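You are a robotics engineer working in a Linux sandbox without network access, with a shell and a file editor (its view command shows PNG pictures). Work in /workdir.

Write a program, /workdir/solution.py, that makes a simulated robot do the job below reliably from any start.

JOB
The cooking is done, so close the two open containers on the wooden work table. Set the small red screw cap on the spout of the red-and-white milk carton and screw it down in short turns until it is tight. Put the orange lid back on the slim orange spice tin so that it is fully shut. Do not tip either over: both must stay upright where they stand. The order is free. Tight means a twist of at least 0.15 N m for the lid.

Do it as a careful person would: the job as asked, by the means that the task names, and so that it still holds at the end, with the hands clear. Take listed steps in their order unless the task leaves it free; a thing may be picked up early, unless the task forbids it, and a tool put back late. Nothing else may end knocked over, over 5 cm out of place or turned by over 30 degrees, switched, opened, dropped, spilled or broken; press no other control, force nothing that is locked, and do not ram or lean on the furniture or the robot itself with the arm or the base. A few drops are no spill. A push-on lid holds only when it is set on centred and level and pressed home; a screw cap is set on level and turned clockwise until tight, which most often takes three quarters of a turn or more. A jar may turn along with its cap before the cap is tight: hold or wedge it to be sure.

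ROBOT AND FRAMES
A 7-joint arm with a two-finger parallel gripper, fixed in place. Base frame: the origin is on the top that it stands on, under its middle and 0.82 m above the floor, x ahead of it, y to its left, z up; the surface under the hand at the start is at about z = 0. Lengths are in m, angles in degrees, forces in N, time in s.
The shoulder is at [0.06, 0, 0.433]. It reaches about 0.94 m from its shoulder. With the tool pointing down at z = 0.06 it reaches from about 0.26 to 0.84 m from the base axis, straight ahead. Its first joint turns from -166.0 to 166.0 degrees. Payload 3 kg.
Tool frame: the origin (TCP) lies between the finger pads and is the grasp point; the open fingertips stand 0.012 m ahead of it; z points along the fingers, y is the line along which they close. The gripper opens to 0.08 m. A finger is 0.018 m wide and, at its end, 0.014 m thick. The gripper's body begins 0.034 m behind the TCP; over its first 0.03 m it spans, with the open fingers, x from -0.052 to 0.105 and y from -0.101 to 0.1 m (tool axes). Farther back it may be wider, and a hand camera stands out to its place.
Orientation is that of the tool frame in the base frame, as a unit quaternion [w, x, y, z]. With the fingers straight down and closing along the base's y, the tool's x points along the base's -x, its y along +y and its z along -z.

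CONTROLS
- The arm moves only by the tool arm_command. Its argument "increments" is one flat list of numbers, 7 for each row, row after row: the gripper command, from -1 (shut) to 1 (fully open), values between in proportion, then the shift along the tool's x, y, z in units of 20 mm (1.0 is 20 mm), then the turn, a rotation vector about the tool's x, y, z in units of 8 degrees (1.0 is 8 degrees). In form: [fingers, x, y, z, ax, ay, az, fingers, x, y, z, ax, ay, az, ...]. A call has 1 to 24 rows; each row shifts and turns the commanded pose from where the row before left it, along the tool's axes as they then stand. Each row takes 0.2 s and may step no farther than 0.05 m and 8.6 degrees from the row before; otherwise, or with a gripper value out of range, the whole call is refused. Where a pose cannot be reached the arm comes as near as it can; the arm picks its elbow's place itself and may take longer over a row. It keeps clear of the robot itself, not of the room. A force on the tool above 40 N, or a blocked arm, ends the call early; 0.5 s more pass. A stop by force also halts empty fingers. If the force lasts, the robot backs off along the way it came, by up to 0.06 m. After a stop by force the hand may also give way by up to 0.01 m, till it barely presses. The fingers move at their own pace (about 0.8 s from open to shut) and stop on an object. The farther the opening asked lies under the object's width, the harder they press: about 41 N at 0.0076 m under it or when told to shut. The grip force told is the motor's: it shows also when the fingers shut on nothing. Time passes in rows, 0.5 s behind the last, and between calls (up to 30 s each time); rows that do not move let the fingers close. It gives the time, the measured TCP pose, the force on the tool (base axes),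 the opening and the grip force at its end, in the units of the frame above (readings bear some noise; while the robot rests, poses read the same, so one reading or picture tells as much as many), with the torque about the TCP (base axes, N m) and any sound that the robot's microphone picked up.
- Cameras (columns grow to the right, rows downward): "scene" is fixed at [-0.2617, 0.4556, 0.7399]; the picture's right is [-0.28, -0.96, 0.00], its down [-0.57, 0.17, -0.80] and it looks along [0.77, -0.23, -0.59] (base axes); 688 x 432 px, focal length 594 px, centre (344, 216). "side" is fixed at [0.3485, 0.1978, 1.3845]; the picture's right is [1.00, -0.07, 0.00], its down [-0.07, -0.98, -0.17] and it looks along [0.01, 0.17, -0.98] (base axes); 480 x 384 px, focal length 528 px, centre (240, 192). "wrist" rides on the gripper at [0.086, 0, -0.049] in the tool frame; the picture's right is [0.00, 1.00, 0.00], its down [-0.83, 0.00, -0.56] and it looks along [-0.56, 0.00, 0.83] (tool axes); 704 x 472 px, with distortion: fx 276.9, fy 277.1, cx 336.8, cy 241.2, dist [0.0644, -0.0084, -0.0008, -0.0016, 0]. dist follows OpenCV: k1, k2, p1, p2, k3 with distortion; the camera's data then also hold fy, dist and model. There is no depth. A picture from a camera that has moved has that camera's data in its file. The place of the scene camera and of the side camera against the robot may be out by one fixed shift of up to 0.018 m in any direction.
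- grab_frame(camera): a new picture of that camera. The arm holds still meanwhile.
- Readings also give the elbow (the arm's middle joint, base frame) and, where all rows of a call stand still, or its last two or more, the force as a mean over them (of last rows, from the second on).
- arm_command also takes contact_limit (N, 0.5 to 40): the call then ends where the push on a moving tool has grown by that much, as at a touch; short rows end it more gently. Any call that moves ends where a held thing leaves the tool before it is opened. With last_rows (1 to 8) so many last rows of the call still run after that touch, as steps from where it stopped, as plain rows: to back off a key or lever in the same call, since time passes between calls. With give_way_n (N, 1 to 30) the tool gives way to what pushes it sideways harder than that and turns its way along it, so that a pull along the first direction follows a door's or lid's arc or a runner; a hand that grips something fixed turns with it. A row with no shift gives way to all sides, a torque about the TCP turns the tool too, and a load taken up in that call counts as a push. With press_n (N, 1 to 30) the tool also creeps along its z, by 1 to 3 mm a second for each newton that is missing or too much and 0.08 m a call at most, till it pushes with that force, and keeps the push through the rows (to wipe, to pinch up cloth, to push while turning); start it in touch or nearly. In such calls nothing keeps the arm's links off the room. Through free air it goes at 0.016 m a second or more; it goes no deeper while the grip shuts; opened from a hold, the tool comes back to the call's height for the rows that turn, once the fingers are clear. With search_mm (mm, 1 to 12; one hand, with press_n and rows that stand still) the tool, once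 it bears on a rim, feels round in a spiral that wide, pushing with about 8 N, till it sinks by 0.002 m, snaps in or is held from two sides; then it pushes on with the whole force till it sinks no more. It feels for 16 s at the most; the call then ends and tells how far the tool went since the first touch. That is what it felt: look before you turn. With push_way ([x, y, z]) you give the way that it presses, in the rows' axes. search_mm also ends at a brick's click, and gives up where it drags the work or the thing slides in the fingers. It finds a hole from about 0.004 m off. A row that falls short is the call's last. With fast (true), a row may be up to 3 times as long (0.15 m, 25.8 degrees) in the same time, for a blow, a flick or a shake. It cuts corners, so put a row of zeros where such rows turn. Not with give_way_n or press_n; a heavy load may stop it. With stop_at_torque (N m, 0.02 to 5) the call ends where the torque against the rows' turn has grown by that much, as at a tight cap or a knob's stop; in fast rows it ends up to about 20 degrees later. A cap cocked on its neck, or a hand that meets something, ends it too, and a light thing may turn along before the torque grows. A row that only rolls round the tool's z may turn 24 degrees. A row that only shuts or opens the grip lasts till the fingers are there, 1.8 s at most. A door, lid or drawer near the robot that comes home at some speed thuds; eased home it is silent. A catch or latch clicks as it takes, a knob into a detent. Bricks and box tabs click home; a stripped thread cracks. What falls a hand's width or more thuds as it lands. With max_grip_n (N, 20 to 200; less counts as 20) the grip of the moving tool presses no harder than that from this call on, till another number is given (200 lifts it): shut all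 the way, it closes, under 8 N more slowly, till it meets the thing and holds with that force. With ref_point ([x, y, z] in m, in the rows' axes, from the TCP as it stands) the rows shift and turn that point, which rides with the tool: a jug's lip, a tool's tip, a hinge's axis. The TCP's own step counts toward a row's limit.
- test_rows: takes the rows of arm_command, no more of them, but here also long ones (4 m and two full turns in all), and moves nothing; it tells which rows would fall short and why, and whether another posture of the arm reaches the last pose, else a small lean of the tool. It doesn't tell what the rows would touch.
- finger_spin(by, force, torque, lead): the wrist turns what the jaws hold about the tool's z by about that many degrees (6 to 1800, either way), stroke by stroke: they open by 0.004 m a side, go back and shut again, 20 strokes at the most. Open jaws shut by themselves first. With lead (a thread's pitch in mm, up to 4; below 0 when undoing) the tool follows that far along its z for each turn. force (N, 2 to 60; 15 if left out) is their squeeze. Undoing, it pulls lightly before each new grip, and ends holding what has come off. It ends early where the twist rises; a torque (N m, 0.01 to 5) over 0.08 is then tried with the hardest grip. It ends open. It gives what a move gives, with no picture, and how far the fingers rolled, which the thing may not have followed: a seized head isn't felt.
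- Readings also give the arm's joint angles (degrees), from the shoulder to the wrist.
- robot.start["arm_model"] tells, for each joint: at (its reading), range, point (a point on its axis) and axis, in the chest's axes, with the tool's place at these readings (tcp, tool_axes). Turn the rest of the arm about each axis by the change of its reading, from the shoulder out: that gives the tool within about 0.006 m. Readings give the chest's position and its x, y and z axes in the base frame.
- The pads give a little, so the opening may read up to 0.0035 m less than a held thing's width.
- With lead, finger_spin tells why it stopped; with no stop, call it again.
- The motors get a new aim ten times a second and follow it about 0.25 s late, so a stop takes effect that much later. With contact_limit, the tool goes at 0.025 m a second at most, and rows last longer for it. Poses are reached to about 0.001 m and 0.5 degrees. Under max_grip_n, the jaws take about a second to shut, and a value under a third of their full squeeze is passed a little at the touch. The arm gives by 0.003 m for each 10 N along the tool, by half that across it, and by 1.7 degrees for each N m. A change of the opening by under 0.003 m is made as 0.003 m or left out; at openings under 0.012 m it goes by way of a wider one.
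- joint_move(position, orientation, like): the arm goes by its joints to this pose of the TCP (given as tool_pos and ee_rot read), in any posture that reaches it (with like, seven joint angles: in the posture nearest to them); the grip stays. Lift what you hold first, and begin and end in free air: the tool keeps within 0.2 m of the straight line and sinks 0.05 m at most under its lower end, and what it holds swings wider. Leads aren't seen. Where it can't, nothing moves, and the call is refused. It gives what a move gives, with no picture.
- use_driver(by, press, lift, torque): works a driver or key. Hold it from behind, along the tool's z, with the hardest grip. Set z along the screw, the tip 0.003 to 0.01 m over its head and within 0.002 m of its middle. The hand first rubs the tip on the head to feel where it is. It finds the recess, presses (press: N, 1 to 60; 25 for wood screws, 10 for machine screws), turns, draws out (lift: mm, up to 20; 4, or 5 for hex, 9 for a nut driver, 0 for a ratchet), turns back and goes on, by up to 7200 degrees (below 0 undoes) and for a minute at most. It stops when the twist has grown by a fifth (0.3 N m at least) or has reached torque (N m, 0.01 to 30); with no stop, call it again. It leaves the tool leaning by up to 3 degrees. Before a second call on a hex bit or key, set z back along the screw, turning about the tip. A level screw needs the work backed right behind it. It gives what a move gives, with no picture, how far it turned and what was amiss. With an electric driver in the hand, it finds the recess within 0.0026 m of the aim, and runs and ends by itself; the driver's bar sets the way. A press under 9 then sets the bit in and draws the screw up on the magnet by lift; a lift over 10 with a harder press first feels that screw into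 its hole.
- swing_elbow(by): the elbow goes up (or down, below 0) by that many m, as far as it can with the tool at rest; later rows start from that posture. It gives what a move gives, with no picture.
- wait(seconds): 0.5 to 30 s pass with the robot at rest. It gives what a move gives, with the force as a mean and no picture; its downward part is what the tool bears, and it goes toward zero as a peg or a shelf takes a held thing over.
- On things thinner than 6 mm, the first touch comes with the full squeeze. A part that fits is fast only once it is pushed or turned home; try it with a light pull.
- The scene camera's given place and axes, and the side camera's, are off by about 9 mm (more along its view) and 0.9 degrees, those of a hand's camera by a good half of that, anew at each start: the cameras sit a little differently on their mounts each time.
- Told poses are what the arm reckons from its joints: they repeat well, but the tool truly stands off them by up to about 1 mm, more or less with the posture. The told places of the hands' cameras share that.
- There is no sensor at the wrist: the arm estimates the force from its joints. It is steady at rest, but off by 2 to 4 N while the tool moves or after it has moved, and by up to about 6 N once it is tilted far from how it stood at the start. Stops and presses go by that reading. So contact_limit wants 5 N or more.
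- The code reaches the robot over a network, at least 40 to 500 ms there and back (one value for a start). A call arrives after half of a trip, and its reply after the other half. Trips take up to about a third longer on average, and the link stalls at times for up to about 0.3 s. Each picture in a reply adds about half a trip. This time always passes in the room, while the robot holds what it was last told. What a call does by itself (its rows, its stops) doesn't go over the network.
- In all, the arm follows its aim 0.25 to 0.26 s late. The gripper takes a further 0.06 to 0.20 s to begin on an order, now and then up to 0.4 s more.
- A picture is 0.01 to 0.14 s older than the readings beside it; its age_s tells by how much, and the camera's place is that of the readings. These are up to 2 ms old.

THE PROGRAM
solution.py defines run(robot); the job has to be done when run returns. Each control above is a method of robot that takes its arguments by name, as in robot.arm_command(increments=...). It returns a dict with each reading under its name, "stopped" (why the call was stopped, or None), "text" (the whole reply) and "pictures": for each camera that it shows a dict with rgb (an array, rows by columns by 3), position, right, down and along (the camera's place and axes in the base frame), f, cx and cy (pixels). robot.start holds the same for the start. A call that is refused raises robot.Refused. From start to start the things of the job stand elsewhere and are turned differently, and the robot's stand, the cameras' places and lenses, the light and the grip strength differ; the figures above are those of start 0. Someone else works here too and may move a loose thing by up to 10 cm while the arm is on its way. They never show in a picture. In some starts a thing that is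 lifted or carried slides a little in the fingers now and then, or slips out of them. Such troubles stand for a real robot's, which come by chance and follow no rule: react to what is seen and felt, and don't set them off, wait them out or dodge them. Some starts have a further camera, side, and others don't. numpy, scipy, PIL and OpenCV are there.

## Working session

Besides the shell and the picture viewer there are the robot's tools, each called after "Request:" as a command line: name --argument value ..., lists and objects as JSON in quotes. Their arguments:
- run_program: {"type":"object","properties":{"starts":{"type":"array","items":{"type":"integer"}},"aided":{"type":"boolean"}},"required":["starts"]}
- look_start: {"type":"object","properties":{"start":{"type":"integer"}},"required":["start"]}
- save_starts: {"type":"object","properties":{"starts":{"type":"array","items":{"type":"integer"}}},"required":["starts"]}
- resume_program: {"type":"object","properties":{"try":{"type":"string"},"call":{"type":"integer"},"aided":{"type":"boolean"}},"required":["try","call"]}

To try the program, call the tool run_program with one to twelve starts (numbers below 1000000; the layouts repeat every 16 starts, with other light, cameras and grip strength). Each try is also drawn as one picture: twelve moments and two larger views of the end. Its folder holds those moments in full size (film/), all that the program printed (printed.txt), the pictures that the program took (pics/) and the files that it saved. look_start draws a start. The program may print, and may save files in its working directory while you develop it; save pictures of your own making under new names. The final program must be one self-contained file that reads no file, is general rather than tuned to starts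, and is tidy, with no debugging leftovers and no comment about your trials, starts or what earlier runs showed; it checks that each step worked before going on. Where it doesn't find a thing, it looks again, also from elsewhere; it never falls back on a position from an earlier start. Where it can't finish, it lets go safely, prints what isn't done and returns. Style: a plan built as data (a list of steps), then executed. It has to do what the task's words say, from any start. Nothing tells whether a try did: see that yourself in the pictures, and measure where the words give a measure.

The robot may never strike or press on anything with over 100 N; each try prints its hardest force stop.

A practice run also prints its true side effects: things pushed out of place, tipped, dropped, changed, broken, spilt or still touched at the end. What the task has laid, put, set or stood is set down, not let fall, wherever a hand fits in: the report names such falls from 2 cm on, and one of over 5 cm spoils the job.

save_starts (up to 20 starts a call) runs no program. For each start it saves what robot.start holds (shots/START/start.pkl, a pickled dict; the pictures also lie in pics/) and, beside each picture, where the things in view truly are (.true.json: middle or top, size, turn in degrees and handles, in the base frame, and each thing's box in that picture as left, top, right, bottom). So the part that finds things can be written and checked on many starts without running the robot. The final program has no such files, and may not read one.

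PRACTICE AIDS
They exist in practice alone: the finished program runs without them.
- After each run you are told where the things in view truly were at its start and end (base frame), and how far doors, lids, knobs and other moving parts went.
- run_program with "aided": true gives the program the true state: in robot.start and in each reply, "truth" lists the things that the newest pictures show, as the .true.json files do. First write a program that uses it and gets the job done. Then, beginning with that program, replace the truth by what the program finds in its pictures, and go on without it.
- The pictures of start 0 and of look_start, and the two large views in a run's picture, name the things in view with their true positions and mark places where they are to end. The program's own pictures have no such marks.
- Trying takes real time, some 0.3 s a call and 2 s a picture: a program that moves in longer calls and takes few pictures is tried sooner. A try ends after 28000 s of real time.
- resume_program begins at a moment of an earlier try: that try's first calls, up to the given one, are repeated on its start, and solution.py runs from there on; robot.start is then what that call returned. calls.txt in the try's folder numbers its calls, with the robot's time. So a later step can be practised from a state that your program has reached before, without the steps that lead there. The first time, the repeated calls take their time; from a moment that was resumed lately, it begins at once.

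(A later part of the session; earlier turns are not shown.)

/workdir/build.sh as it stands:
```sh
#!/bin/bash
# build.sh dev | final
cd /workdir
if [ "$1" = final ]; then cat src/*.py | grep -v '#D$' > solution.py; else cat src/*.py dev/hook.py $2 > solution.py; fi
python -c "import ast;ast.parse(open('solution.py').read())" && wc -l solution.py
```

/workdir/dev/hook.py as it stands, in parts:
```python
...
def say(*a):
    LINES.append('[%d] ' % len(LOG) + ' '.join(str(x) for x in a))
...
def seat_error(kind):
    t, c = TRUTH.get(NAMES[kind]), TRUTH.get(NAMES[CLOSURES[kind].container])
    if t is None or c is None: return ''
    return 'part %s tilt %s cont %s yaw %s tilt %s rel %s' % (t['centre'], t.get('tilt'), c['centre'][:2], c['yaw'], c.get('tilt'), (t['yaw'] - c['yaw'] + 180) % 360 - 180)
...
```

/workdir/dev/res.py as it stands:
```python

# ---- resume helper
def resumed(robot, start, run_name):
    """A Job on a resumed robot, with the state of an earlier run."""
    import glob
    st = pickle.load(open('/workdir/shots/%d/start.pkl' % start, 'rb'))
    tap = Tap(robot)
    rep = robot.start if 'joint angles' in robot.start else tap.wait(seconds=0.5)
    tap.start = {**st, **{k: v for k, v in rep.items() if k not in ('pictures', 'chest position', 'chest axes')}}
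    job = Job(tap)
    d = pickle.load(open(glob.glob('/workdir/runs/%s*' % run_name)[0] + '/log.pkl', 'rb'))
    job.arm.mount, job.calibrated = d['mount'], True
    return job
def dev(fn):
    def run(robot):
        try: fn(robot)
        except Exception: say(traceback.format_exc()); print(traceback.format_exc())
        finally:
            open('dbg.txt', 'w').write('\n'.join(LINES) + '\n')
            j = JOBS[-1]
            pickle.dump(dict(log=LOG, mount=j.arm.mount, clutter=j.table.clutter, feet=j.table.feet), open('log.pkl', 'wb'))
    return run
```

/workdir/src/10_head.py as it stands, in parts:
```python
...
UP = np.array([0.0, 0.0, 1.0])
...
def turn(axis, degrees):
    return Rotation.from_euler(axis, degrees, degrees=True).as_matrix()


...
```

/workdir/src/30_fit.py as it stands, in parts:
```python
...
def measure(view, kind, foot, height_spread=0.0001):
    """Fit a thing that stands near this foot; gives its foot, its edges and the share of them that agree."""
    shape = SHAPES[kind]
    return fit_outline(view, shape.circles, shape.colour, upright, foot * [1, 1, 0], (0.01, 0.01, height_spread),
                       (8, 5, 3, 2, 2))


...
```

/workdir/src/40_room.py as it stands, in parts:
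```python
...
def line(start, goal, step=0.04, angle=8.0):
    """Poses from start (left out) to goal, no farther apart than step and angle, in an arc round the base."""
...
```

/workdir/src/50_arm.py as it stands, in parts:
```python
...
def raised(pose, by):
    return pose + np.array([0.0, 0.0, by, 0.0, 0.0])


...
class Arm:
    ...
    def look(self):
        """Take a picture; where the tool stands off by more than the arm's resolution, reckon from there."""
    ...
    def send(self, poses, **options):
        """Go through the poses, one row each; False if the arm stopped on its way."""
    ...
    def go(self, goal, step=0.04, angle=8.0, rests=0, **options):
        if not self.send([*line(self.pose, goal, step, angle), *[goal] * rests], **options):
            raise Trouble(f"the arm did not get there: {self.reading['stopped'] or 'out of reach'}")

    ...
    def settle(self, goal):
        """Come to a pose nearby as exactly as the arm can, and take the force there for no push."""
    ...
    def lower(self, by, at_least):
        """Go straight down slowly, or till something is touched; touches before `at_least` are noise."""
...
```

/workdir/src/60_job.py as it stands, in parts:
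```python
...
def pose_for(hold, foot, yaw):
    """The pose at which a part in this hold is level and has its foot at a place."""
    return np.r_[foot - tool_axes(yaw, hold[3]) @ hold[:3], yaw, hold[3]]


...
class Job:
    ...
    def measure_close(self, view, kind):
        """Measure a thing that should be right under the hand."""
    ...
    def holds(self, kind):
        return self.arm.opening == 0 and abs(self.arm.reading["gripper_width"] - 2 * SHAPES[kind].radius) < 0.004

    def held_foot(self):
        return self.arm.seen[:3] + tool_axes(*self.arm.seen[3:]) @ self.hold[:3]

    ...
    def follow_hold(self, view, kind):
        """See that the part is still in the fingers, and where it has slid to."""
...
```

```bash
cd /workdir; d=$(ls -d runs/* | tail -1); echo $d; grep -v stopped $d/dbg.txt | cut -c1-250
```

```text
runs/017_start5
[9] TRY 0 0 lowered foot [  0.2498  -0.3882 193.8114] F [1.0, 0.3, -1.4] T [-0.06, 0.12, -0.16] w 0.0262 part [0.197, 0.322, 0.199] tilt 0 cont [0.197, 0.322] yaw -152.0 tilt 0 rel -59.0
[11]  released foot [  0.2543  -0.3813 193.816 ] F [0.33, 0.34, 0.06] T [-0.01, 0.09, -0.16] w 0.0313 part [0.198, 0.322, 0.199] tilt 0 cont [0.198, 0.322] yaw -152.0 tilt 0 rel -59.0
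[21]  regrip [   -1.7441     0.        15.5863 -8100.    ] foot [  0.3701   0.1602 193.9989] F [-0.34, 0.85, 1.45] T [0.06, 0.0, 0.02] w 0.0262 part [0.198, 0.322, 0.199] tilt 0 cont [0.198, 0.322] yaw -152.0 tilt 0 rel -59.0
[23]  lifted foot [  0.7746   0.2413 203.1793] F [0.1, 0.1, -1.0] T [-0.07, -0.04, -0.03] w 0.0262 part [0.198, 0.322, 0.208] tilt 0 cont [0.197, 0.322] yaw -152.0 tilt 0 rel -59.0
[35] TRY 2 0 lowered foot [ -1.3309   2.0363 198.2768] F [0.6, 0.6, 1.6] T [-0.01, 0.13, -0.08] w 0.0262 part [0.196, 0.324, 0.203] tilt 0 cont [0.197, 0.322] yaw -152.0 tilt 0 rel -59.0
[37]  released foot [ -1.1326   1.6241 198.1661] F [0.4, 0.5, 1.15] T [0.04, 0.17, -0.1] w 0.0313 part [0.195, 0.327, 0.2] tilt 39 cont [0.197, 0.322] yaw -152.0 tilt 0 rel -48.0
[39]  waited foot [ -1.0336   1.6308 198.1728] F [0.3, 0.49, 0.77] T [0.04, 0.15, -0.12] w 0.0313 part [0.195, 0.328, 0.2] tilt 45 cont [0.197, 0.322] yaw -152.0 tilt 0 rel -45.0
[47]  regrip [   -1.4452     0.        15.9886 -8100.    ] foot [  0.1919   0.0837 194.    ] F [-0.02, 0.3, 0.79] T [-0.01, 0.06, -0.06] w 0.0267 part [0.195, 0.328, 0.2] tilt 45 cont [0.197, 0.322] yaw -152.0 tilt 0 rel -45.0
[49]  lifted foot [  0.1204   0.2139 202.5166] F [0.3, 0.4, -0.7] T [0.01, 0.04, 0.0] w 0.0267 part [0.195, 0.328, 0.209] tilt 45 cont [0.197, 0.322] yaw -152.0 tilt 0 rel -45.0
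[54] TRY -2 0 lowered foot [  1.081   -0.5509 194.0582] F [-0.9, 1.6, 3.5] T [-0.02, 0.05, -0.05] w 0.0267 part [0.196, 0.327, 0.2] tilt 45 cont [0.198, 0.321] yaw -152.0 tilt 0 rel -45.0
[56]  released foot [  1.288   -2.463  192.8441] F [-0.12, 1.13, 1.32] T [-0.13, -0.02, -0.04] w 0.0306 part [0.194, 0.328, 0.199] tilt 39 cont [0.197, 0.322] yaw -152.0 tilt 0 rel -49.0
[62]  regrip [   -0.9417     0.        15.5141 -8100.    ] foot [  0.3357   0.1441 193.9978] F [0.84, -0.62, 1.68] T [0.1, 0.13, -0.01] w 0.0265 part [0.195, 0.327, 0.201] tilt 40 cont [0.197, 0.322] yaw -152.0 tilt 0 rel -54.0
[64]  lifted foot [  0.2217   0.166  203.2239] F [0.9, 0.0, 0.7] T [0.04, 0.12, -0.18] w 0.0265 part [0.195, 0.327, 0.21] tilt 40 cont [0.197, 0.322] yaw -152.0 tilt 0 rel -54.0
[71] TRY 0 2 lowered foot [ -1.3677   0.3949 193.9999] F [0.7, 0.5, 4.0] T [0.08, 0.07, -0.02] w 0.0265 part [0.194, 0.327, 0.201] tilt 40 cont [0.197, 0.321] yaw -152.0 tilt 0 rel -54.0
[73]  released foot [ -2.0174  -0.5467 192.8297] F [0.22, -0.07, 2.2] T [0.05, 0.07, -0.07] w 0.0315 part [0.194, 0.327, 0.2] tilt 45 cont [0.197, 0.322] yaw -152.0 tilt 0 rel -43.0
[79]  regrip [   -1.8519     0.        15.4181 -8100.    ] foot [  0.1606   0.0702 194.    ] F [-1.78, -0.73, 0.91] T [0.1, -0.16, -0.03] w 0.0262 part [0.195, 0.328, 0.2] tilt 45 cont [0.197, 0.322] yaw -152.0 tilt 0 rel -42.0
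[81]  lifted foot [  0.1037  -0.2288 203.3832] F [-0.3, 0.4, -0.2] T [-0.12, -0.07, -0.02] w 0.0262 part [0.195, 0.328, 0.209] tilt 45 cont [0.197, 0.322] yaw -152.0 tilt 0 rel -42.0
[86] TRY 0 -2 lowered foot [  1.3575   0.3752 193.8059] F [-1.3, -0.1, 2.3] T [-0.08, 0.0, -0.08] w 0.0265 part [0.196, 0.328, 0.2] tilt 45 cont [0.198, 0.322] yaw -152.0 tilt 0 rel -41.0
[88]  released foot [  2.2529   1.1021 192.5331] F [-0.88, -0.01, 1.94] T [-0.04, -0.07, -0.1] w 0.0313 part [0.196, 0.328, 0.2] tilt 45 cont [0.197, 0.322] yaw -152.0 tilt 0 rel -47.0
[94]  regrip [   -1.7747    -0.        15.8505 -8100.    ] foot [ -0.0832  -0.0363 194.    ] F [0.5, -0.1, 1.61] T [0.04, 0.14, -0.04] w 0.0267 part [0.195, 0.328, 0.2] tilt 46 cont [0.197, 0.322] yaw -152.0 tilt 0 rel -47.0
[96]  lifted foot [ -0.1794  -0.039  202.9959] F [0.7, 0.4, 1.1] T [0.02, 0.11, -0.03] w 0.0267 part [0.195, 0.328, 0.209] tilt 46 cont [0.197, 0.322] yaw -152.0 tilt 0 rel -47.0
[105] TRY 3 0 lowered foot [ -1.4812   3.2102 193.5425] F [0.3, 0.2, 2.3] T [0.14, 0.12, -0.06] w 0.0267 part [0.193, 0.331, 0.2] tilt 46 cont [0.197, 0.322] yaw -152.0 tilt 0 rel -47.0
[107]  released foot [ -1.5114   3.0144 192.4588] F [0.03, -0.03, 1.66] T [0.16, 0.09, -0.09] w 0.0306 part [0.193, 0.33, 0.199] tilt 39 cont [0.197, 0.322] yaw -152.0 tilt 0 rel -48.0
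[113]  regrip [   -0.8432     0.        15.2395 -8100.    ] foot [  0.1621   0.0707 194.    ] F [0.47, 0.69, 1.72] T [-0.09, 0.21, -0.02] w 0.0262 part [0.194, 0.33, 0.199] tilt 39 cont [0.197, 0.322] yaw -152.0 tilt 0 rel -49.0
[115]  lifted foot [  0.1419   0.1498 203.2887] F [1.6, 0.1, 0.3] T [0.05, 0.27, -0.14] w 0.0262 part [0.194, 0.33, 0.208] tilt 39 cont [0.197, 0.322] yaw -152.0 tilt 0 rel -49.0
[121] TRY -3 0 lowered foot [  1.1443  -2.6376 195.2995] F [-0.2, -0.6, 1.5] T [0.17, 0.1, 0.08] w 0.0262 part [0.195, 0.327, 0.2] tilt 39 cont [0.197, 0.322] yaw -152.0 tilt 0 rel -49.0
[123]  released foot [  1.1429  -2.6419 195.196 ] F [-0.02, -0.61, 1.56] T [0.17, 0.11, 0.08] w 0.0313 part [0.195, 0.328, 0.2] tilt 45 cont [0.197, 0.322] yaw -152.0 tilt 0 rel -47.0
[129]  regrip [   -1.7675     0.        15.2971 -8100.    ] foot [  0.1893   0.0834 194.0007] F [0.08, -0.41, 1.11] T [0.18, 0.07, -0.02] w 0.0267 part [0.195, 0.328, 0.2] tilt 45 cont [0.197, 0.322] yaw -152.0 tilt 0 rel -47.0
[131]  lifted foot [  0.3829  -0.129  203.2917] F [0.7, -0.9, -0.6] T [0.23, 0.13, -0.13] w 0.0267 part [0.195, 0.328, 0.21] tilt 45 cont [0.197, 0.322] yaw -152.0 tilt 0 rel -47.0
[136] TRY 0 3 lowered foot [ -2.3973  -0.9227 193.978 ] F [1.1, -0.1, 4.3] T [0.11, 0.08, -0.06] w 0.0267 part [0.193, 0.327, 0.2] tilt 45 cont [0.196, 0.321] yaw -152.0 tilt 1 rel -47.0
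[138]  released foot [ -2.5688  -1.3648 192.6153] F [0.69, -0.94, 2.64] T [0.12, 0.07, -0.03] w 0.0306 part [0.195, 0.323, 0.2] tilt 24 cont [0.197, 0.321] yaw -152.0 tilt 0 rel -28.0
[144]  regrip [   -1.8472    -0.        15.8447 -8100.    ] foot [ -0.0685  -0.0306 193.9993] F [-0.24, -1.12, 2.15] T [0.13, 0.11, 0.02] w 0.0267 part [0.197, 0.323, 0.2] tilt 20 cont [0.197, 0.322] yaw -152.0 tilt 0 rel -30.0
[146]  lifted foot [  0.1204   0.2056 203.2375] F [0.3, -0.4, -0.1] T [-0.01, -0.04, -0.05] w 0.0267 part [0.197, 0.324, 0.209] tilt 20 cont [0.197, 0.321] yaw -152.0 tilt 0 rel -30.0
[151] TRY 2 2 lowered foot [ -1.6913   0.6991 194.2958] F [1.3, -1.1, 5.7] T [0.13, 0.14, -0.01] w 0.0267 part [0.195, 0.324, 0.2] tilt 20 cont [0.197, 0.322] yaw -152.0 tilt 0 rel -30.0
[153]  released foot [ -2.0284   0.4824 192.6953] F [1.0, -0.01, 3.59] T [0.09, 0.14, -0.01] w 0.0306 part [0.195, 0.324, 0.2] tilt 22 cont [0.197, 0.321] yaw -152.0 tilt 0 rel -31.0
[161]  regrip [   -1.5856    -0.        15.4584 -8100.    ] foot [ -0.0107  -0.0047 194.    ] F [0.09, -0.31, 1.94] T [0.12, 0.13, -0.07] w 0.0265 part [0.197, 0.323, 0.2] tilt 20 cont [0.197, 0.321] yaw -152.0 tilt 0 rel -36.0
[163]  lifted foot [ -0.0289  -0.1062 202.7059] F [0.2, -0.4, 0.0] T [0.05, 0.06, 0.0] w 0.0265 part [0.197, 0.323, 0.209] tilt 20 cont [0.197, 0.321] yaw -152.0 tilt 0 rel -36.0
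[173] TRY -2 -2 lowered foot [  2.7372  -0.4644 201.3586] F [0.0, 0.2, 1.8] T [0.05, 0.03, -0.04] w 0.0265 part [0.2, 0.323, 0.207] tilt 20 cont [0.197, 0.321] yaw -152.0 tilt 0 rel -36.0
[174]    HEARD thud
[175]  released foot [  2.1517  -1.2783 201.3397] F [0.13, 0.16, 0.86] T [0.05, 0.0, -0.03] w 0.0315 part [0.261, 0.242, 0.006] tilt 180 cont [0.197, 0.321] yaw -152.0 tilt 0 rel 121.0
[177]  waited foot [  2.1535  -1.2725 201.3445] F [0.09, 0.14, 0.66] T [0.09, 0.02, -0.06] w 0.0315 part [0.261, 0.242, 0.006] tilt 180 cont [0.197, 0.321] yaw -152.0 tilt 0 rel 121.0
```

```bash
cd /workdir; cat > dev/x_seat.py <<'E'
@dev
def run(robot):
    job = resumed(robot, 5, '016_start5'); arm = job.arm; arm.opening = 0.0
    job.hold = np.array([-0.0014, 0, 0.0149, -8.1]); yaw = 113.5
    job.hold_bias = np.array([0.00079, 0, -0.00073, 1.7])
    job.table.feet['carton'] = np.array([0.1973, 0.3218, 0.0])
    low = -turn('z', yaw)[:, 0]
    def st(tag):
        say(tag, 'foot', (job.held_foot() - foot) @ turn('z', yaw) * 1000, 'F', arm.reading.get('mean force', arm.reading['wrist_force']), seat_error('cap'))
    def tp(aim, x, z, tilt):
        return pose_for(job.hold + [0, 0, 0, tilt], aim + 0.001 * x * low + (0.198 + 0.001 * z) * UP, yaw)
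    for dx, dy in ((0, 0), (1.5, 0), (-1.5, 0), (0, 1.5), (0, -1.5), (2.5, 0), (-2.5, 0), (0, 2.5), (0, -2.5), (1.5, 1.5), (-1.5, -1.5), (-1.5, 1.5), (1.5, -1.5)):
        view = arm.look(); job.follow_hold(view, 'cap'); foot = job.measure_close(view, 'carton')
        aim = foot + 0.001 * turn('z', yaw) @ [dx, dy, 0]
        arm.settle(tp(aim, 2, 6, 10))
        way = [arm.pose, tp(aim, 2, 0, 10), tp(aim, -1, -0.5, 10), tp(aim, -0.5, -2, 0)]
        arm.send(np.vstack([line(a, b, 0.001, 2.0) for a, b in zip(way, way[1:])]))
        arm.look(); st('TRY %s %s hooked' % (dx, dy))
        arm.lower(0.003, 0.0); st('      lowered')
        arm.go(raised(arm.pose, 0.236 - job.held_foot()[2]), 0.005)
        if not job.holds('cap'): break
E
cat dev/res.py dev/x_seat.py > /tmp/x.py; ./build.sh dev /tmp/x.py
```

```text
1260 solution.py
```

Request:
resume_program --try "016_start5" --call 59 --aided true

```text
start 5: the program ran to its end; ended at 198 s after 142 calls; force stops 0; side effects: milk/cap is still touched; picture: runs/018_start5/film.png
truly, at the start (base frame, m): milk carton middle [0.197, 0.322, 0.099], turned -152.0 degrees; cinnamon tin middle [0.602, 0.488, 0.054], turned -18.0 degrees; glazed bowl middle [0.47, 0.166, 0.025], turned -42.0 degrees; lid middle [0.375, 0.262, 0.006], turned 135.0 degrees; green-banded coffee cup middle [0.574, 0.239, 0.029], turned 165.0 degrees; unshelled almond middle [0.366, 0.082, 0.015], turned -131.0 degrees; unshelled almond middle [0.389, 0.06, 0.015], turned -137.0 degrees; unshelled almond middle [0.418, 0.034, 0.015], turned -135.0 degrees; coffee mill wheel middle [0.633, -0.082, 0.183], turned to 0.0 degrees (shut 0.0, open 360.0); unshelled almond middle [0.331, 0.048, 0.015], turned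 -131.0 degrees; unshelled almond middle [0.358, 0.024, 0.015], turned -145.0 degrees; almond basket middle [0.357, 0.025, 0.015], turned -135.0 degrees; chocolate box middle [0.689, 0.385, 0.05], turned -127.0 degrees; unshelled almond middle [0.38, -0.001, 0.015], turned -131.0 degrees; cinnamon tin lid middle [0.453, 0.481, 0.007], turned 135.0 degrees; unshelled almond middle [0.299, 0.017, 0.015], turned -126.0 degrees
truly, at the end (base frame, m): milk carton middle [0.19, 0.319, 0.099], turned -152.0 degrees; cinnamon tin middle [0.602, 0.488, 0.054], turned -18.0 degrees; lid middle [0.191, 0.321, 0.241], turned 144.0 degrees; unshelled almond middle [0.366, 0.082, 0.015], turned -131.0 degrees; unshelled almond middle [0.331, 0.048, 0.015], turned -131.0 degrees; cinnamon tin lid middle [0.453, 0.481, 0.007], turned 135.0 degrees; glazed bowl middle [0.47, 0.166, 0.025], turned -42.0 degrees; unshelled almond middle [0.299, 0.017, 0.015], turned -126.0 degrees; unshelled almond middle [0.389, 0.06, 0.015], turned -137.0 degrees; unshelled almond middle [0.358, 0.024, 0.015], turned -145.0 degrees; almond basket middle [0.357, 0.025, 0.015], turned -135.0 degrees; unshelled almond middle [0.325, -0.009, 0.015], turned -143.0 degrees; unshelled almond middle [0.418, 0.034, 0.015], turned -135.0 degrees; unshelled almond middle [0.38, -0.001, 0.015], turned -131.0 degrees
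truly, parts that move: coffee mill wheel turns from 0 (shut) to 360 (open) degrees: 0 at the start, 0 to 0 on the way, 0 at the end; left table drawer slides from 0 (shut) to 328 (open) mm: 0 at the start, 0 to 0 on the way, 0 at the end
```

```bash
cd /workdir; d=$(ls -d runs/* | tail -1); echo $d; grep -v stopped $d/dbg.txt | cut -c1-200
```

```text
runs/018_start5
[2]    in hand [-1.112   0.0758 14.6893 -7.9612] 0.83 true mid [-1.4 -0.5  9. ] tilt 0
[2]    close carton [ 0.1973  0.3217 -0.    ] 1.0 err [ 0.3 -0.3] tool [  0.1966   0.3217   0.2511 113.5415  -8.082 ]
[8] TRY 0 0 hooked foot [ -0.1317  -0.725  196.3625] F [0.6, -2.4, 0.3] part [0.198, 0.323, 0.202] tilt 0 cont [0.197, 0.322] yaw -152.0 tilt 0 rel -60.0
[11]       lowered foot [  0.3391  -0.1636 193.971 ] F [1.0, -1.0, 0.9] part [0.197, 0.323, 0.199] tilt 0 cont [0.197, 0.323] yaw -152.0 tilt 0 rel -60.0
[13]    in hand [-1.4072  0.0501 14.8904 -8.2832] 0.85 true mid [-1.7 -0.3  9.3] tilt 0
[13]    close carton [ 0.1972  0.3222 -0.    ] 1.0 err [0.2 0.2] tool [  0.1969   0.3225   0.2504 113.2496  -7.833 ]
[21] TRY 1.5 0 hooked foot [  1.4427  -0.3953 196.0509] F [-0.2, -1.0, 1.0] part [0.197, 0.325, 0.202] tilt 0 cont [0.197, 0.323] yaw -152.0 tilt 0 rel -60.0
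[24]       lowered foot [  1.2535  -0.1765 193.6985] F [0.9, 0.2, 1.2] part [0.197, 0.324, 0.199] tilt 0 cont [0.197, 0.324] yaw -152.0 tilt 0 rel -60.0
[26]    in hand [-1.4654  0.0373 14.956  -8.1016] 0.92 true mid [-2.   0.   9.3] tilt 0
[26]    close carton [0.1969 0.3234 0.    ] 1.0 err [-0.1  0.4] tool [  0.1963   0.3243   0.2515 113.506   -7.8585]
[30] TRY -1.5 0 hooked foot [ -1.9328  -0.6113 196.4148] F [0.6, 0.1, 1.1] part [0.198, 0.323, 0.202] tilt 1 cont [0.197, 0.323] yaw -152.0 tilt 0 rel -60.0
[33]       lowered foot [ -2.163   -0.1806 193.7322] F [1.3, -0.8, 2.1] part [0.198, 0.323, 0.199] tilt 0 cont [0.198, 0.322] yaw -152.0 tilt 0 rel -60.0
[35]    in hand [-1.5576  0.0441 14.9753 -8.5159] 0.89 true mid [-1.9 -0.1  9.3] tilt 0
[35]    close carton [0.1976 0.3218 0.    ] 1.0 err [-0.4 -0.2] tool [  0.1971   0.3224   0.2505 113.3778  -8.1566]
[41] TRY 0 1.5 hooked foot [  0.338    0.9835 195.4149] F [0.9, -1.1, 0.8] part [0.196, 0.323, 0.201] tilt 0 cont [0.197, 0.322] yaw -152.0 tilt 0 rel -60.0
[44]       lowered foot [ -0.025    0.8437 193.5477] F [1.7, -0.4, 1.8] part [0.197, 0.323, 0.199] tilt 0 cont [0.197, 0.323] yaw -152.0 tilt 0 rel -60.0
[46]    in hand [-1.4901  0.0538 14.9228 -8.3094] 0.89 true mid [-1.3  0.   9.3] tilt 0
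[46]    close carton [ 0.1958  0.3221 -0.    ] 1.0 err [-0.2  0.1] tool [  0.196    0.322    0.2514 113.4744  -7.8548]
[50] TRY 0 -1.5 hooked foot [  0.3351  -1.0213 195.9339] F [-0.7, -1.5, 2.2] part [0.196, 0.324, 0.201] tilt 0 cont [0.196, 0.323] yaw -152.0 tilt 0 rel -60.0
[53]       lowered foot [  0.0673  -0.8388 193.6867] F [-1.3, -1.6, 1.1] part [0.196, 0.324, 0.199] tilt 0 cont [0.196, 0.323] yaw -152.0 tilt 0 rel -60.0
[55]    in hand [-1.6751  0.0442 15.0202 -8.5413] 0.85 true mid [-2.1  0.2  9.2] tilt 0
[55]    close carton [ 0.1963  0.3222 -0.    ] 1.0 err [0.3 0.2] tool [  0.1965   0.3234   0.2514 113.564   -8.1499]
[59] TRY 2.5 0 hooked foot [  2.4901  -0.6689 196.1294] F [-0.5, -1.9, 1.1] part [0.196, 0.326, 0.202] tilt 0 cont [0.196, 0.324] yaw -152.0 tilt 1 rel -60.0
[62]       lowered foot [  2.7527   0.3024 193.6778] F [-0.2, -1.6, 2.0] part [0.195, 0.326, 0.199] tilt 1 cont [0.195, 0.325] yaw -152.0 tilt 1 rel -60.0
[64]    in hand [-1.8367  0.0529 15.1357 -8.7253] 0.9 true mid [-1.5 -0.5  9.5] tilt 1
[64]    close carton [ 0.1952  0.3223 -0.    ] 1.0 err [ 0.2 -0.7] tool [  0.1946   0.3247   0.2517 113.282   -8.1885]
[68] TRY -2.5 0 hooked foot [ -1.9555  -0.6491 197.613 ] F [-1.9, -1.4, 8.2] part [0.196, 0.321, 0.204] tilt 0 cont [0.195, 0.323] yaw -152.0 tilt 0 rel -60.0
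[70]       lowered foot [ -1.9865  -0.2353 196.9538] F [0.3, -1.5, 10.9] part [0.196, 0.322, 0.203] tilt 4 cont [0.195, 0.323] yaw -152.0 tilt 0 rel -60.0
[72]    in hand [ -1.7697   0.0494  14.5964 -11.1912] 0.76 true mid [-2.1 -0.7  9.5] tilt 4
[72]    close carton [ 0.1955  0.3216 -0.    ] 1.0 err [ 0.5 -0.4] tool [  0.1957   0.32     0.2467 113.5171  -8.1189]
[78] TRY 0 2.5 hooked foot [ -0.3086   1.579  195.9489] F [1.4, -0.5, 0.7] part [0.194, 0.322, 0.201] tilt 4 cont [0.195, 0.322] yaw -152.0 tilt 0 rel -60.0
[80]       lowered foot [  0.8232   1.8414 194.0771] F [1.7, 0.5, 3.7] part [0.193, 0.322, 0.199] tilt 0 cont [0.194, 0.323] yaw -152.0 tilt 0 rel -60.0
[82]    in hand [-1.4584  0.0334 14.7289 -8.1262] 0.83 true mid [-1.4 -0.   9.2] tilt 0
[82]    close carton [ 0.1927  0.321  -0.    ] 1.0 err [-0.3  0. ] tool [  0.193    0.3209   0.2493 113.3231  -8.2705]
[86] TRY 0 -2.5 hooked foot [ -0.5243  -2.699  198.5962] F [0.3, -3.1, 7.1] part [0.195, 0.323, 0.204] tilt 0 cont [0.192, 0.322] yaw -152.0 tilt 0 rel -60.0
[89]       lowered foot [  0.3836  -2.7602 198.3074] F [0.0, -0.8, 1.6] part [0.195, 0.324, 0.204] tilt 0 cont [0.193, 0.321] yaw -152.0 tilt 0 rel -60.0
[91]    in hand [-1.6292  0.0125 14.8324 -8.4332] 0.85 true mid [-2.1 -0.7  9.2] tilt 0
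[91]    close carton [0.1925 0.3211 0.    ] 1.0 err [-0.5  0.1] tool [  0.1947   0.323    0.2515 113.3548  -8.1155]
[95] TRY 1.5 1.5 hooked foot [  0.742    0.7134 196.8097] F [0.2, -0.3, 0.3] part [0.191, 0.322, 0.202] tilt 0 cont [0.192, 0.321] yaw -152.0 tilt 0 rel -63.0
[98]       lowered foot [  1.6022   0.8164 193.9704] F [1.9, 0.0, 0.2] part [0.191, 0.323, 0.199] tilt 0 cont [0.191, 0.323] yaw -152.0 tilt 0 rel -63.0
[100]    in hand [-1.376   0.0322 15.0504 -8.3455] 0.88 true mid [-1.6 -0.6  9.5] tilt 0
[100]    close carton [ 0.1902  0.3208 -0.    ] 0.99 err [ 0.2 -0.2] tool [  0.1905   0.3215   0.2506 113.3814  -7.9307]
[106] TRY -1.5 -1.5 hooked foot [ -1.3846  -1.5834 195.4874] F [-1.5, -0.9, 0.4] part [0.192, 0.321, 0.201] tilt 0 cont [0.191, 0.321] yaw -152.0 tilt 0 rel -63.0
[109]       lowered foot [ -1.2979  -1.4274 193.7353] F [-1.5, -0.6, 0.0] part [0.192, 0.321, 0.199] tilt 0 cont [0.192, 0.321] yaw -152.0 tilt 0 rel -63.0
[111]    in hand [-1.1992  0.0999 14.9471 -8.0894] 0.87 true mid [-1.4  0.3 10. ] tilt 0
[111]    close carton [0.1904 0.3191 0.    ] 1.0 err [0.4 0.1] tool [  0.1913   0.3211   0.2511 113.5215  -8.1141]
[115] TRY -1.5 1.5 hooked foot [ -1.3161   1.5293 198.0822] F [1.9, -2.7, 6.9] part [0.189, 0.319, 0.203] tilt 0 cont [0.19, 0.319] yaw -152.0 tilt 0 rel -64.0
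[122]       lowered foot [ -0.6015   1.4603 198.2665] F [0.0, -0.1, 0.5] part [0.189, 0.319, 0.204] tilt 0 cont [0.19, 0.319] yaw -152.0 tilt 0 rel -64.0
[124]    in hand [-1.1195  0.1007 14.8593 -7.9136] 0.89 true mid [-1.4 -0.3  9.1] tilt 0
[124]    close carton [0.1906 0.3189 0.    ] 1.0 err [ 0.6 -0.1] tool [  0.1888   0.3178   0.2512 113.4666  -8.2707]
[134] TRY 1.5 -1.5 hooked foot [  0.7474  -2.2684 198.1059] F [-0.9, -2.1, 7.3] part [0.192, 0.321, 0.203] tilt 1 cont [0.19, 0.319] yaw -152.0 tilt 0 rel -63.0
[141]       lowered foot [  1.1194  -1.5739 198.1266] F [-0.5, 0.9, 1.4] part [0.191, 0.322, 0.203] tilt 1 cont [0.19, 0.319] yaw -152.0 tilt 0 rel -64.0
```

```bash
cd /workdir; cat > dev/x_seat.py <<'E'
@dev
def run(robot):
    job = resumed(robot, 6, '016_start6'); arm = job.arm; arm.opening = 0.0
    job.hold = np.array([0.0, 0, 0.0137, -0.24]); yaw = 31.3
    job.hold_bias = np.array([-0.0007, -0.0003, -0.0001, -1.0])
    foot = np.array([0.7873, 0.0868, 0.0])
    low = -turn('z', yaw)[:, 0]
    def st(tag):
        say(tag, 'foot', (job.held_foot() - foot) @ turn('z', yaw) * 1000, 'F', arm.reading.get('mean force', arm.reading['wrist_force']), seat_error('lid'))
    def tp(aim, x, z, tilt):
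        return pose_for(job.hold + [0, 0, 0, tilt], aim + 0.001 * x * low + (0.107 + 0.001 * z) * UP, yaw)
    for tilt in (0, 6):
      for dx, dy in ((0, 0), (1.5, 0), (-1.5, 0), (0, 1.5), (0, -1.5), (2.5, 0), (-2.5, 0), (0, 2.5), (0, -2.5)):
        view = arm.look(); job.follow_hold(view, 'lid'); foot, _, a = measure(view, 'tin', foot); foot[2] = 0
        say('   tin', foot, a)
        aim = foot + 0.001 * turn('z', yaw) @ [dx, dy, 0]
        if tilt:
            arm.settle(tp(aim, 2.5, 6, tilt))
            way = [arm.pose, tp(aim, 2.5, 0, tilt), tp(aim, -1.2, -0.5, tilt), tp(aim, -0.3, -2, 0)]
            arm.send(np.vstack([line(a, b, 0.001, 2.0) for a, b in zip(way, way[1:])]))
            arm.look(); st('TRY %s %s hooked' % (dx, dy))
            arm.lower(0.004, 0.0); st('      lowered')
        else:
            arm.settle(tp(aim, 0, 3, 0))
            arm.lower(0.009, 0.001); st('TRY flat %s %s' % (dx, dy))
        arm.go(raised(arm.pose, 0.150 - job.held_foot()[2]), 0.005)
        if not job.holds('lid'): return
E
cat dev/res.py dev/x_seat.py > /tmp/x.py; ./build.sh dev /tmp/x.py
```

```text
1266 solution.py
```

Request:
resume_program --try "016_start6" --call 310 --aided true

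```text
start 6: the program ran to its end; ended at 438 s after 149 calls; force stops 0; side effects: tin/cap is still touched; picture: runs/019_start6/film.png
truly, at the start (base frame, m): milk carton middle [0.316, -0.052, 0.099], turned -6.0 degrees; cinnamon tin middle [0.787, 0.086, 0.054], turned 102.0 degrees
truly, at the end (base frame, m): milk carton middle [0.316, -0.052, 0.099], turned -3.0 degrees; cinnamon tin middle [0.787, 0.086, 0.054], turned 102.0 degrees; cinnamon tin lid middle [0.789, 0.085, 0.157], turned 111.0 degrees; noodle box middle [0.83, -0.225, 0.06], turned 174.0 degrees; chocolate box middle [0.71, -0.215, 0.05], turned -172.0 degrees; green-banded coffee cup middle [0.525, -0.236, 0.029], turned 120.0 degrees
truly, parts that move: left table drawer slides from 0 (shut) to 328 (open) mm: 0 at the start, 0 to 0 on the way, 0 at the end
```

```bash
cd /workdir; d=$(ls -d runs/* | tail -1); echo $d; grep -v stopped $d/dbg.txt | cut -c1-200
```

```text
runs/019_start6
[2]    in hand [-0.1283  0.0555 13.8115 -0.8748] 0.84 true mid [0.9 0.  7. ] tilt 0
[2]    tin [0.7874 0.087  0.    ] 0.4222222222222222
[6] TRY flat 0 0 foot [ -0.1162   0.145  101.4683] F [0.2, 0.4, 0.8] part [0.787, 0.086, 0.109] tilt 0 cont [0.787, 0.086] yaw 102.0 tilt 0 rel -7.0
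[8]    in hand [-0.0556  0.0566 13.6933 -0.5397] 0.86 true mid [0.8 0.2 6.1] tilt 0
[8]    tin [0.7873 0.0869 0.    ] 0.4777777777777778
[12] TRY flat 1.5 0 foot [  1.3456   0.1237 100.6587] F [0.5, 2.1, -0.2] part [0.788, 0.087, 0.108] tilt 0 cont [0.787, 0.086] yaw 102.0 tilt 0 rel -7.0
[14]    in hand [-0.0992  0.0611 13.7287 -0.545 ] 0.82 true mid [ 0.8 -0.6  6.3] tilt 0
[14]    tin [0.7876 0.0872 0.    ] 0.45555555555555555
[24] TRY flat -1.5 0 foot [ -1.5728  -0.0599 101.5415] F [0.1, 0.8, 0.2] part [0.786, 0.085, 0.109] tilt 0 cont [0.787, 0.086] yaw 102.0 tilt 0 rel -7.0
[26]    in hand [-0.1542  0.061  13.7503 -0.6818] 0.84 true mid [ 0.8 -0.5  6.6] tilt 0
[26]    tin [0.7874 0.0871 0.    ] 0.5333333333333333
[32] TRY flat 0 1.5 foot [  0.48     1.1112 100.3061] F [0.2, 1.6, 0.9] part [0.787, 0.088, 0.107] tilt 0 cont [0.787, 0.086] yaw 102.0 tilt 0 rel -7.0
[34]    in hand [ 0.0781  0.0309 13.6341 -0.3624] 0.86 true mid [0.7 0.1 6.9] tilt 0
[34]    tin [0.7875 0.0871 0.    ] 0.43333333333333335
[38] TRY flat 0 -1.5 foot [  0.277   -1.7013 101.2467] F [0.6, 0.5, 1.2] part [0.788, 0.085, 0.108] tilt 0 cont [0.787, 0.086] yaw 102.0 tilt 0 rel -7.0
[40]    in hand [ 0.0513  0.0481 13.6441 -0.3935] 0.87 true mid [ 0.6 -0.4  7. ] tilt 0
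[40]    tin [0.7873 0.0869 0.    ] 0.5222222222222223
[44] TRY flat 2.5 0 foot [  2.5397  -0.2364 101.9194] F [-1.4, 0.4, 0.5] part [0.789, 0.088, 0.109] tilt 0 cont [0.787, 0.086] yaw 102.0 tilt 0 rel -7.0
[46]    in hand [ 0.0439  0.0483 13.6511 -0.3625] 0.8 true mid [0.8 0.1 6.2] tilt 0
[46]    tin [0.7875 0.087  0.    ] 0.43333333333333335
[50] TRY flat -2.5 0 foot [ -2.0956   0.0771 100.3176] F [1.6, 1.3, 0.1] part [0.785, 0.085, 0.107] tilt 0 cont [0.787, 0.086] yaw 102.0 tilt 0 rel -7.0
[52]    in hand [-0.0159  0.0452 13.6965 -0.4939] 0.85 true mid [ 0.6 -0.8  6.3] tilt 0
[52]    tin [0.7874 0.0871 0.    ] 0.4777777777777778
[56] TRY flat 0 2.5 foot [  0.5324   2.4924 100.6436] F [1.0, 1.2, 0.6] part [0.786, 0.089, 0.108] tilt 0 cont [0.787, 0.086] yaw 102.0 tilt 0 rel -7.0
[58]    in hand [ 0.016  0.048 13.671 -0.411] 0.87 true mid [ 0.8 -0.3  6.5] tilt 0
[58]    tin [0.7875 0.0872 0.    ] 0.4
[68] TRY flat 0 -2.5 foot [  0.074   -2.5507 100.2788] F [2.0, 0.8, 0.0] part [0.788, 0.084, 0.107] tilt 0 cont [0.787, 0.086] yaw 102.0 tilt 0 rel -7.0
[70]    in hand [-0.0563  0.0503 13.7215 -0.4681] 0.88 true mid [ 0.7 -0.6  6.5] tilt 0
[70]    tin [0.7872 0.0867 0.    ] 0.5111111111111111
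[74] TRY 0 0 hooked foot [ -0.2638   0.3271 105.2537] F [1.3, 0.3, 0.7] part [0.786, 0.086, 0.112] tilt 0 cont [0.787, 0.086] yaw 102.0 tilt 0 rel -7.0
[76]       lowered foot [ -0.1485   0.1072 100.8194] F [0.6, 1.8, 0.4] part [0.787, 0.086, 0.108] tilt 0 cont [0.787, 0.086] yaw 102.0 tilt 0 rel -7.0
[78]    in hand [-0.0719  0.0695 13.7181 -0.5254] 0.84 true mid [ 0.9 -0.8  6.1] tilt 0
[78]    tin [0.7873 0.0871 0.    ] 0.5222222222222223
[86] TRY 1.5 0 hooked foot [  1.4094   0.1861 104.8155] F [0.9, -0.4, 0.5] part [0.788, 0.087, 0.112] tilt 0 cont [0.787, 0.086] yaw 102.0 tilt 0 rel -7.0
[88]       lowered foot [ 1.6463 -0.2092 99.914 ] F [1.2, 1.2, 1.0] part [0.788, 0.087, 0.107] tilt 0 cont [0.787, 0.086] yaw 102.0 tilt 0 rel -7.0
[90]    in hand [ 0.0327  0.0266 13.6559 -0.3654] 0.88 true mid [ 0.4 -0.9  6.6] tilt 0
[90]    tin [0.7874 0.0871 0.    ] 0.45555555555555555
[94] TRY -1.5 0 hooked foot [ -1.3483   0.0749 104.168 ] F [0.1, 1.2, 0.7] part [0.786, 0.086, 0.111] tilt 0 cont [0.787, 0.086] yaw 102.0 tilt 0 rel -7.0
[96]       lowered foot [ -1.2035  -0.1004 100.5207] F [0.6, 0.2, 1.0] part [0.786, 0.086, 0.108] tilt 1 cont [0.787, 0.086] yaw 102.0 tilt 0 rel -7.0
[98]    in hand [ 0.0187  0.0345 13.6737 -0.389 ] 0.84 true mid [0.7 0.  6.7] tilt 1
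[98]    tin [0.7875 0.087  0.    ] 0.4
[102] TRY 0 1.5 hooked foot [ -0.1357   0.9841 104.2303] F [0.6, 0.9, -0.2] part [0.786, 0.087, 0.111] tilt 0 cont [0.787, 0.086] yaw 102.0 tilt 0 rel -7.0
[104]       lowered foot [  0.1768   0.9094 100.0536] F [1.1, 0.9, 1.0] part [0.787, 0.087, 0.107] tilt 0 cont [0.787, 0.086] yaw 102.0 tilt 0 rel -7.0
[106]    in hand [-0.1163  0.044  13.7441 -0.537 ] 0.87 true mid [ 0.2 -0.   6.5] tilt 0
[106]    tin [0.7873 0.0869 0.    ] 0.43333333333333335
[110] TRY 0 -1.5 hooked foot [  0.2977  -1.5111 104.4618] F [-0.8, 0.6, 1.2] part [0.788, 0.085, 0.112] tilt 0 cont [0.787, 0.086] yaw 102.0 tilt 0 rel 9.0
[112]       lowered foot [ 0.275  -1.5969 99.9016] F [0.9, 1.4, 0.6] part [0.788, 0.085, 0.107] tilt 0 cont [0.787, 0.086] yaw 102.0 tilt 0 rel 9.0
[114]    in hand [-0.118   0.0427 13.8626 -0.5896] 0.84 true mid [ 0.8 -0.   7.1] tilt 0
[114]    tin [0.7875 0.0868 0.    ] 0.45555555555555555
[118] TRY 2.5 0 hooked foot [  2.7605  -0.2152 104.8012] F [1.2, 1.7, -0.3] part [0.79, 0.087, 0.112] tilt 0 cont [0.787, 0.086] yaw 102.0 tilt 0 rel 9.0
[120]       lowered foot [ 2.9442 -0.4103 99.5889] F [0.5, -0.2, -1.3] part [0.79, 0.087, 0.107] tilt 0 cont [0.787, 0.086] yaw 102.0 tilt 0 rel 9.0
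[122]    in hand [-0.0492  0.0489 13.8035 -0.5384] 0.85 true mid [ 0.2 -0.2  6.8] tilt 0
[122]    tin [0.7873 0.0872 0.    ] 0.5666666666666667
[126] TRY -2.5 0 hooked foot [ -1.9585   0.3384 104.7889] F [1.1, 0.9, 0.0] part [0.785, 0.086, 0.112] tilt 0 cont [0.787, 0.086] yaw 102.0 tilt 0 rel 9.0
[128]       lowered foot [ -2.1315   0.0959 100.3821] F [1.5, 1.3, 0.0] part [0.785, 0.086, 0.107] tilt 0 cont [0.787, 0.086] yaw 102.0 tilt 0 rel 9.0
[130]    in hand [-0.074   0.0388 13.8465 -0.5173] 0.85 true mid [ 1.2 -0.5  7.1] tilt 0
[130]    tin [0.7874 0.087  0.    ] 0.4444444444444444
[136] TRY 0 2.5 hooked foot [  0.8883   2.4735 104.3758] F [1.0, 0.8, 1.5] part [0.786, 0.089, 0.111] tilt 0 cont [0.787, 0.086] yaw 102.0 tilt 0 rel 9.0
[138]       lowered foot [ 0.6646  2.6211 99.7204] F [1.1, 0.4, 0.1] part [0.786, 0.089, 0.107] tilt 0 cont [0.787, 0.086] yaw 102.0 tilt 0 rel 9.0
[140]    in hand [-0.0951  0.0396 13.854  -0.552 ] 0.8 true mid [ 0.8 -0.5  7.1] tilt 0
[140]    tin [0.7874 0.0871 0.    ] 0.4777777777777778
[146] TRY 0 -2.5 hooked foot [  0.1129  -2.2664 105.1919] F [1.6, 1.1, -1.1] part [0.788, 0.084, 0.112] tilt 0 cont [0.787, 0.086] yaw 102.0 tilt 0 rel 9.0
[148]       lowered foot [  0.0777  -2.5753 100.3397] F [1.8, 0.8, -0.4] part [0.788, 0.084, 0.107] tilt 0 cont [0.787, 0.086] yaw 102.0 tilt 0 rel 9.0
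```

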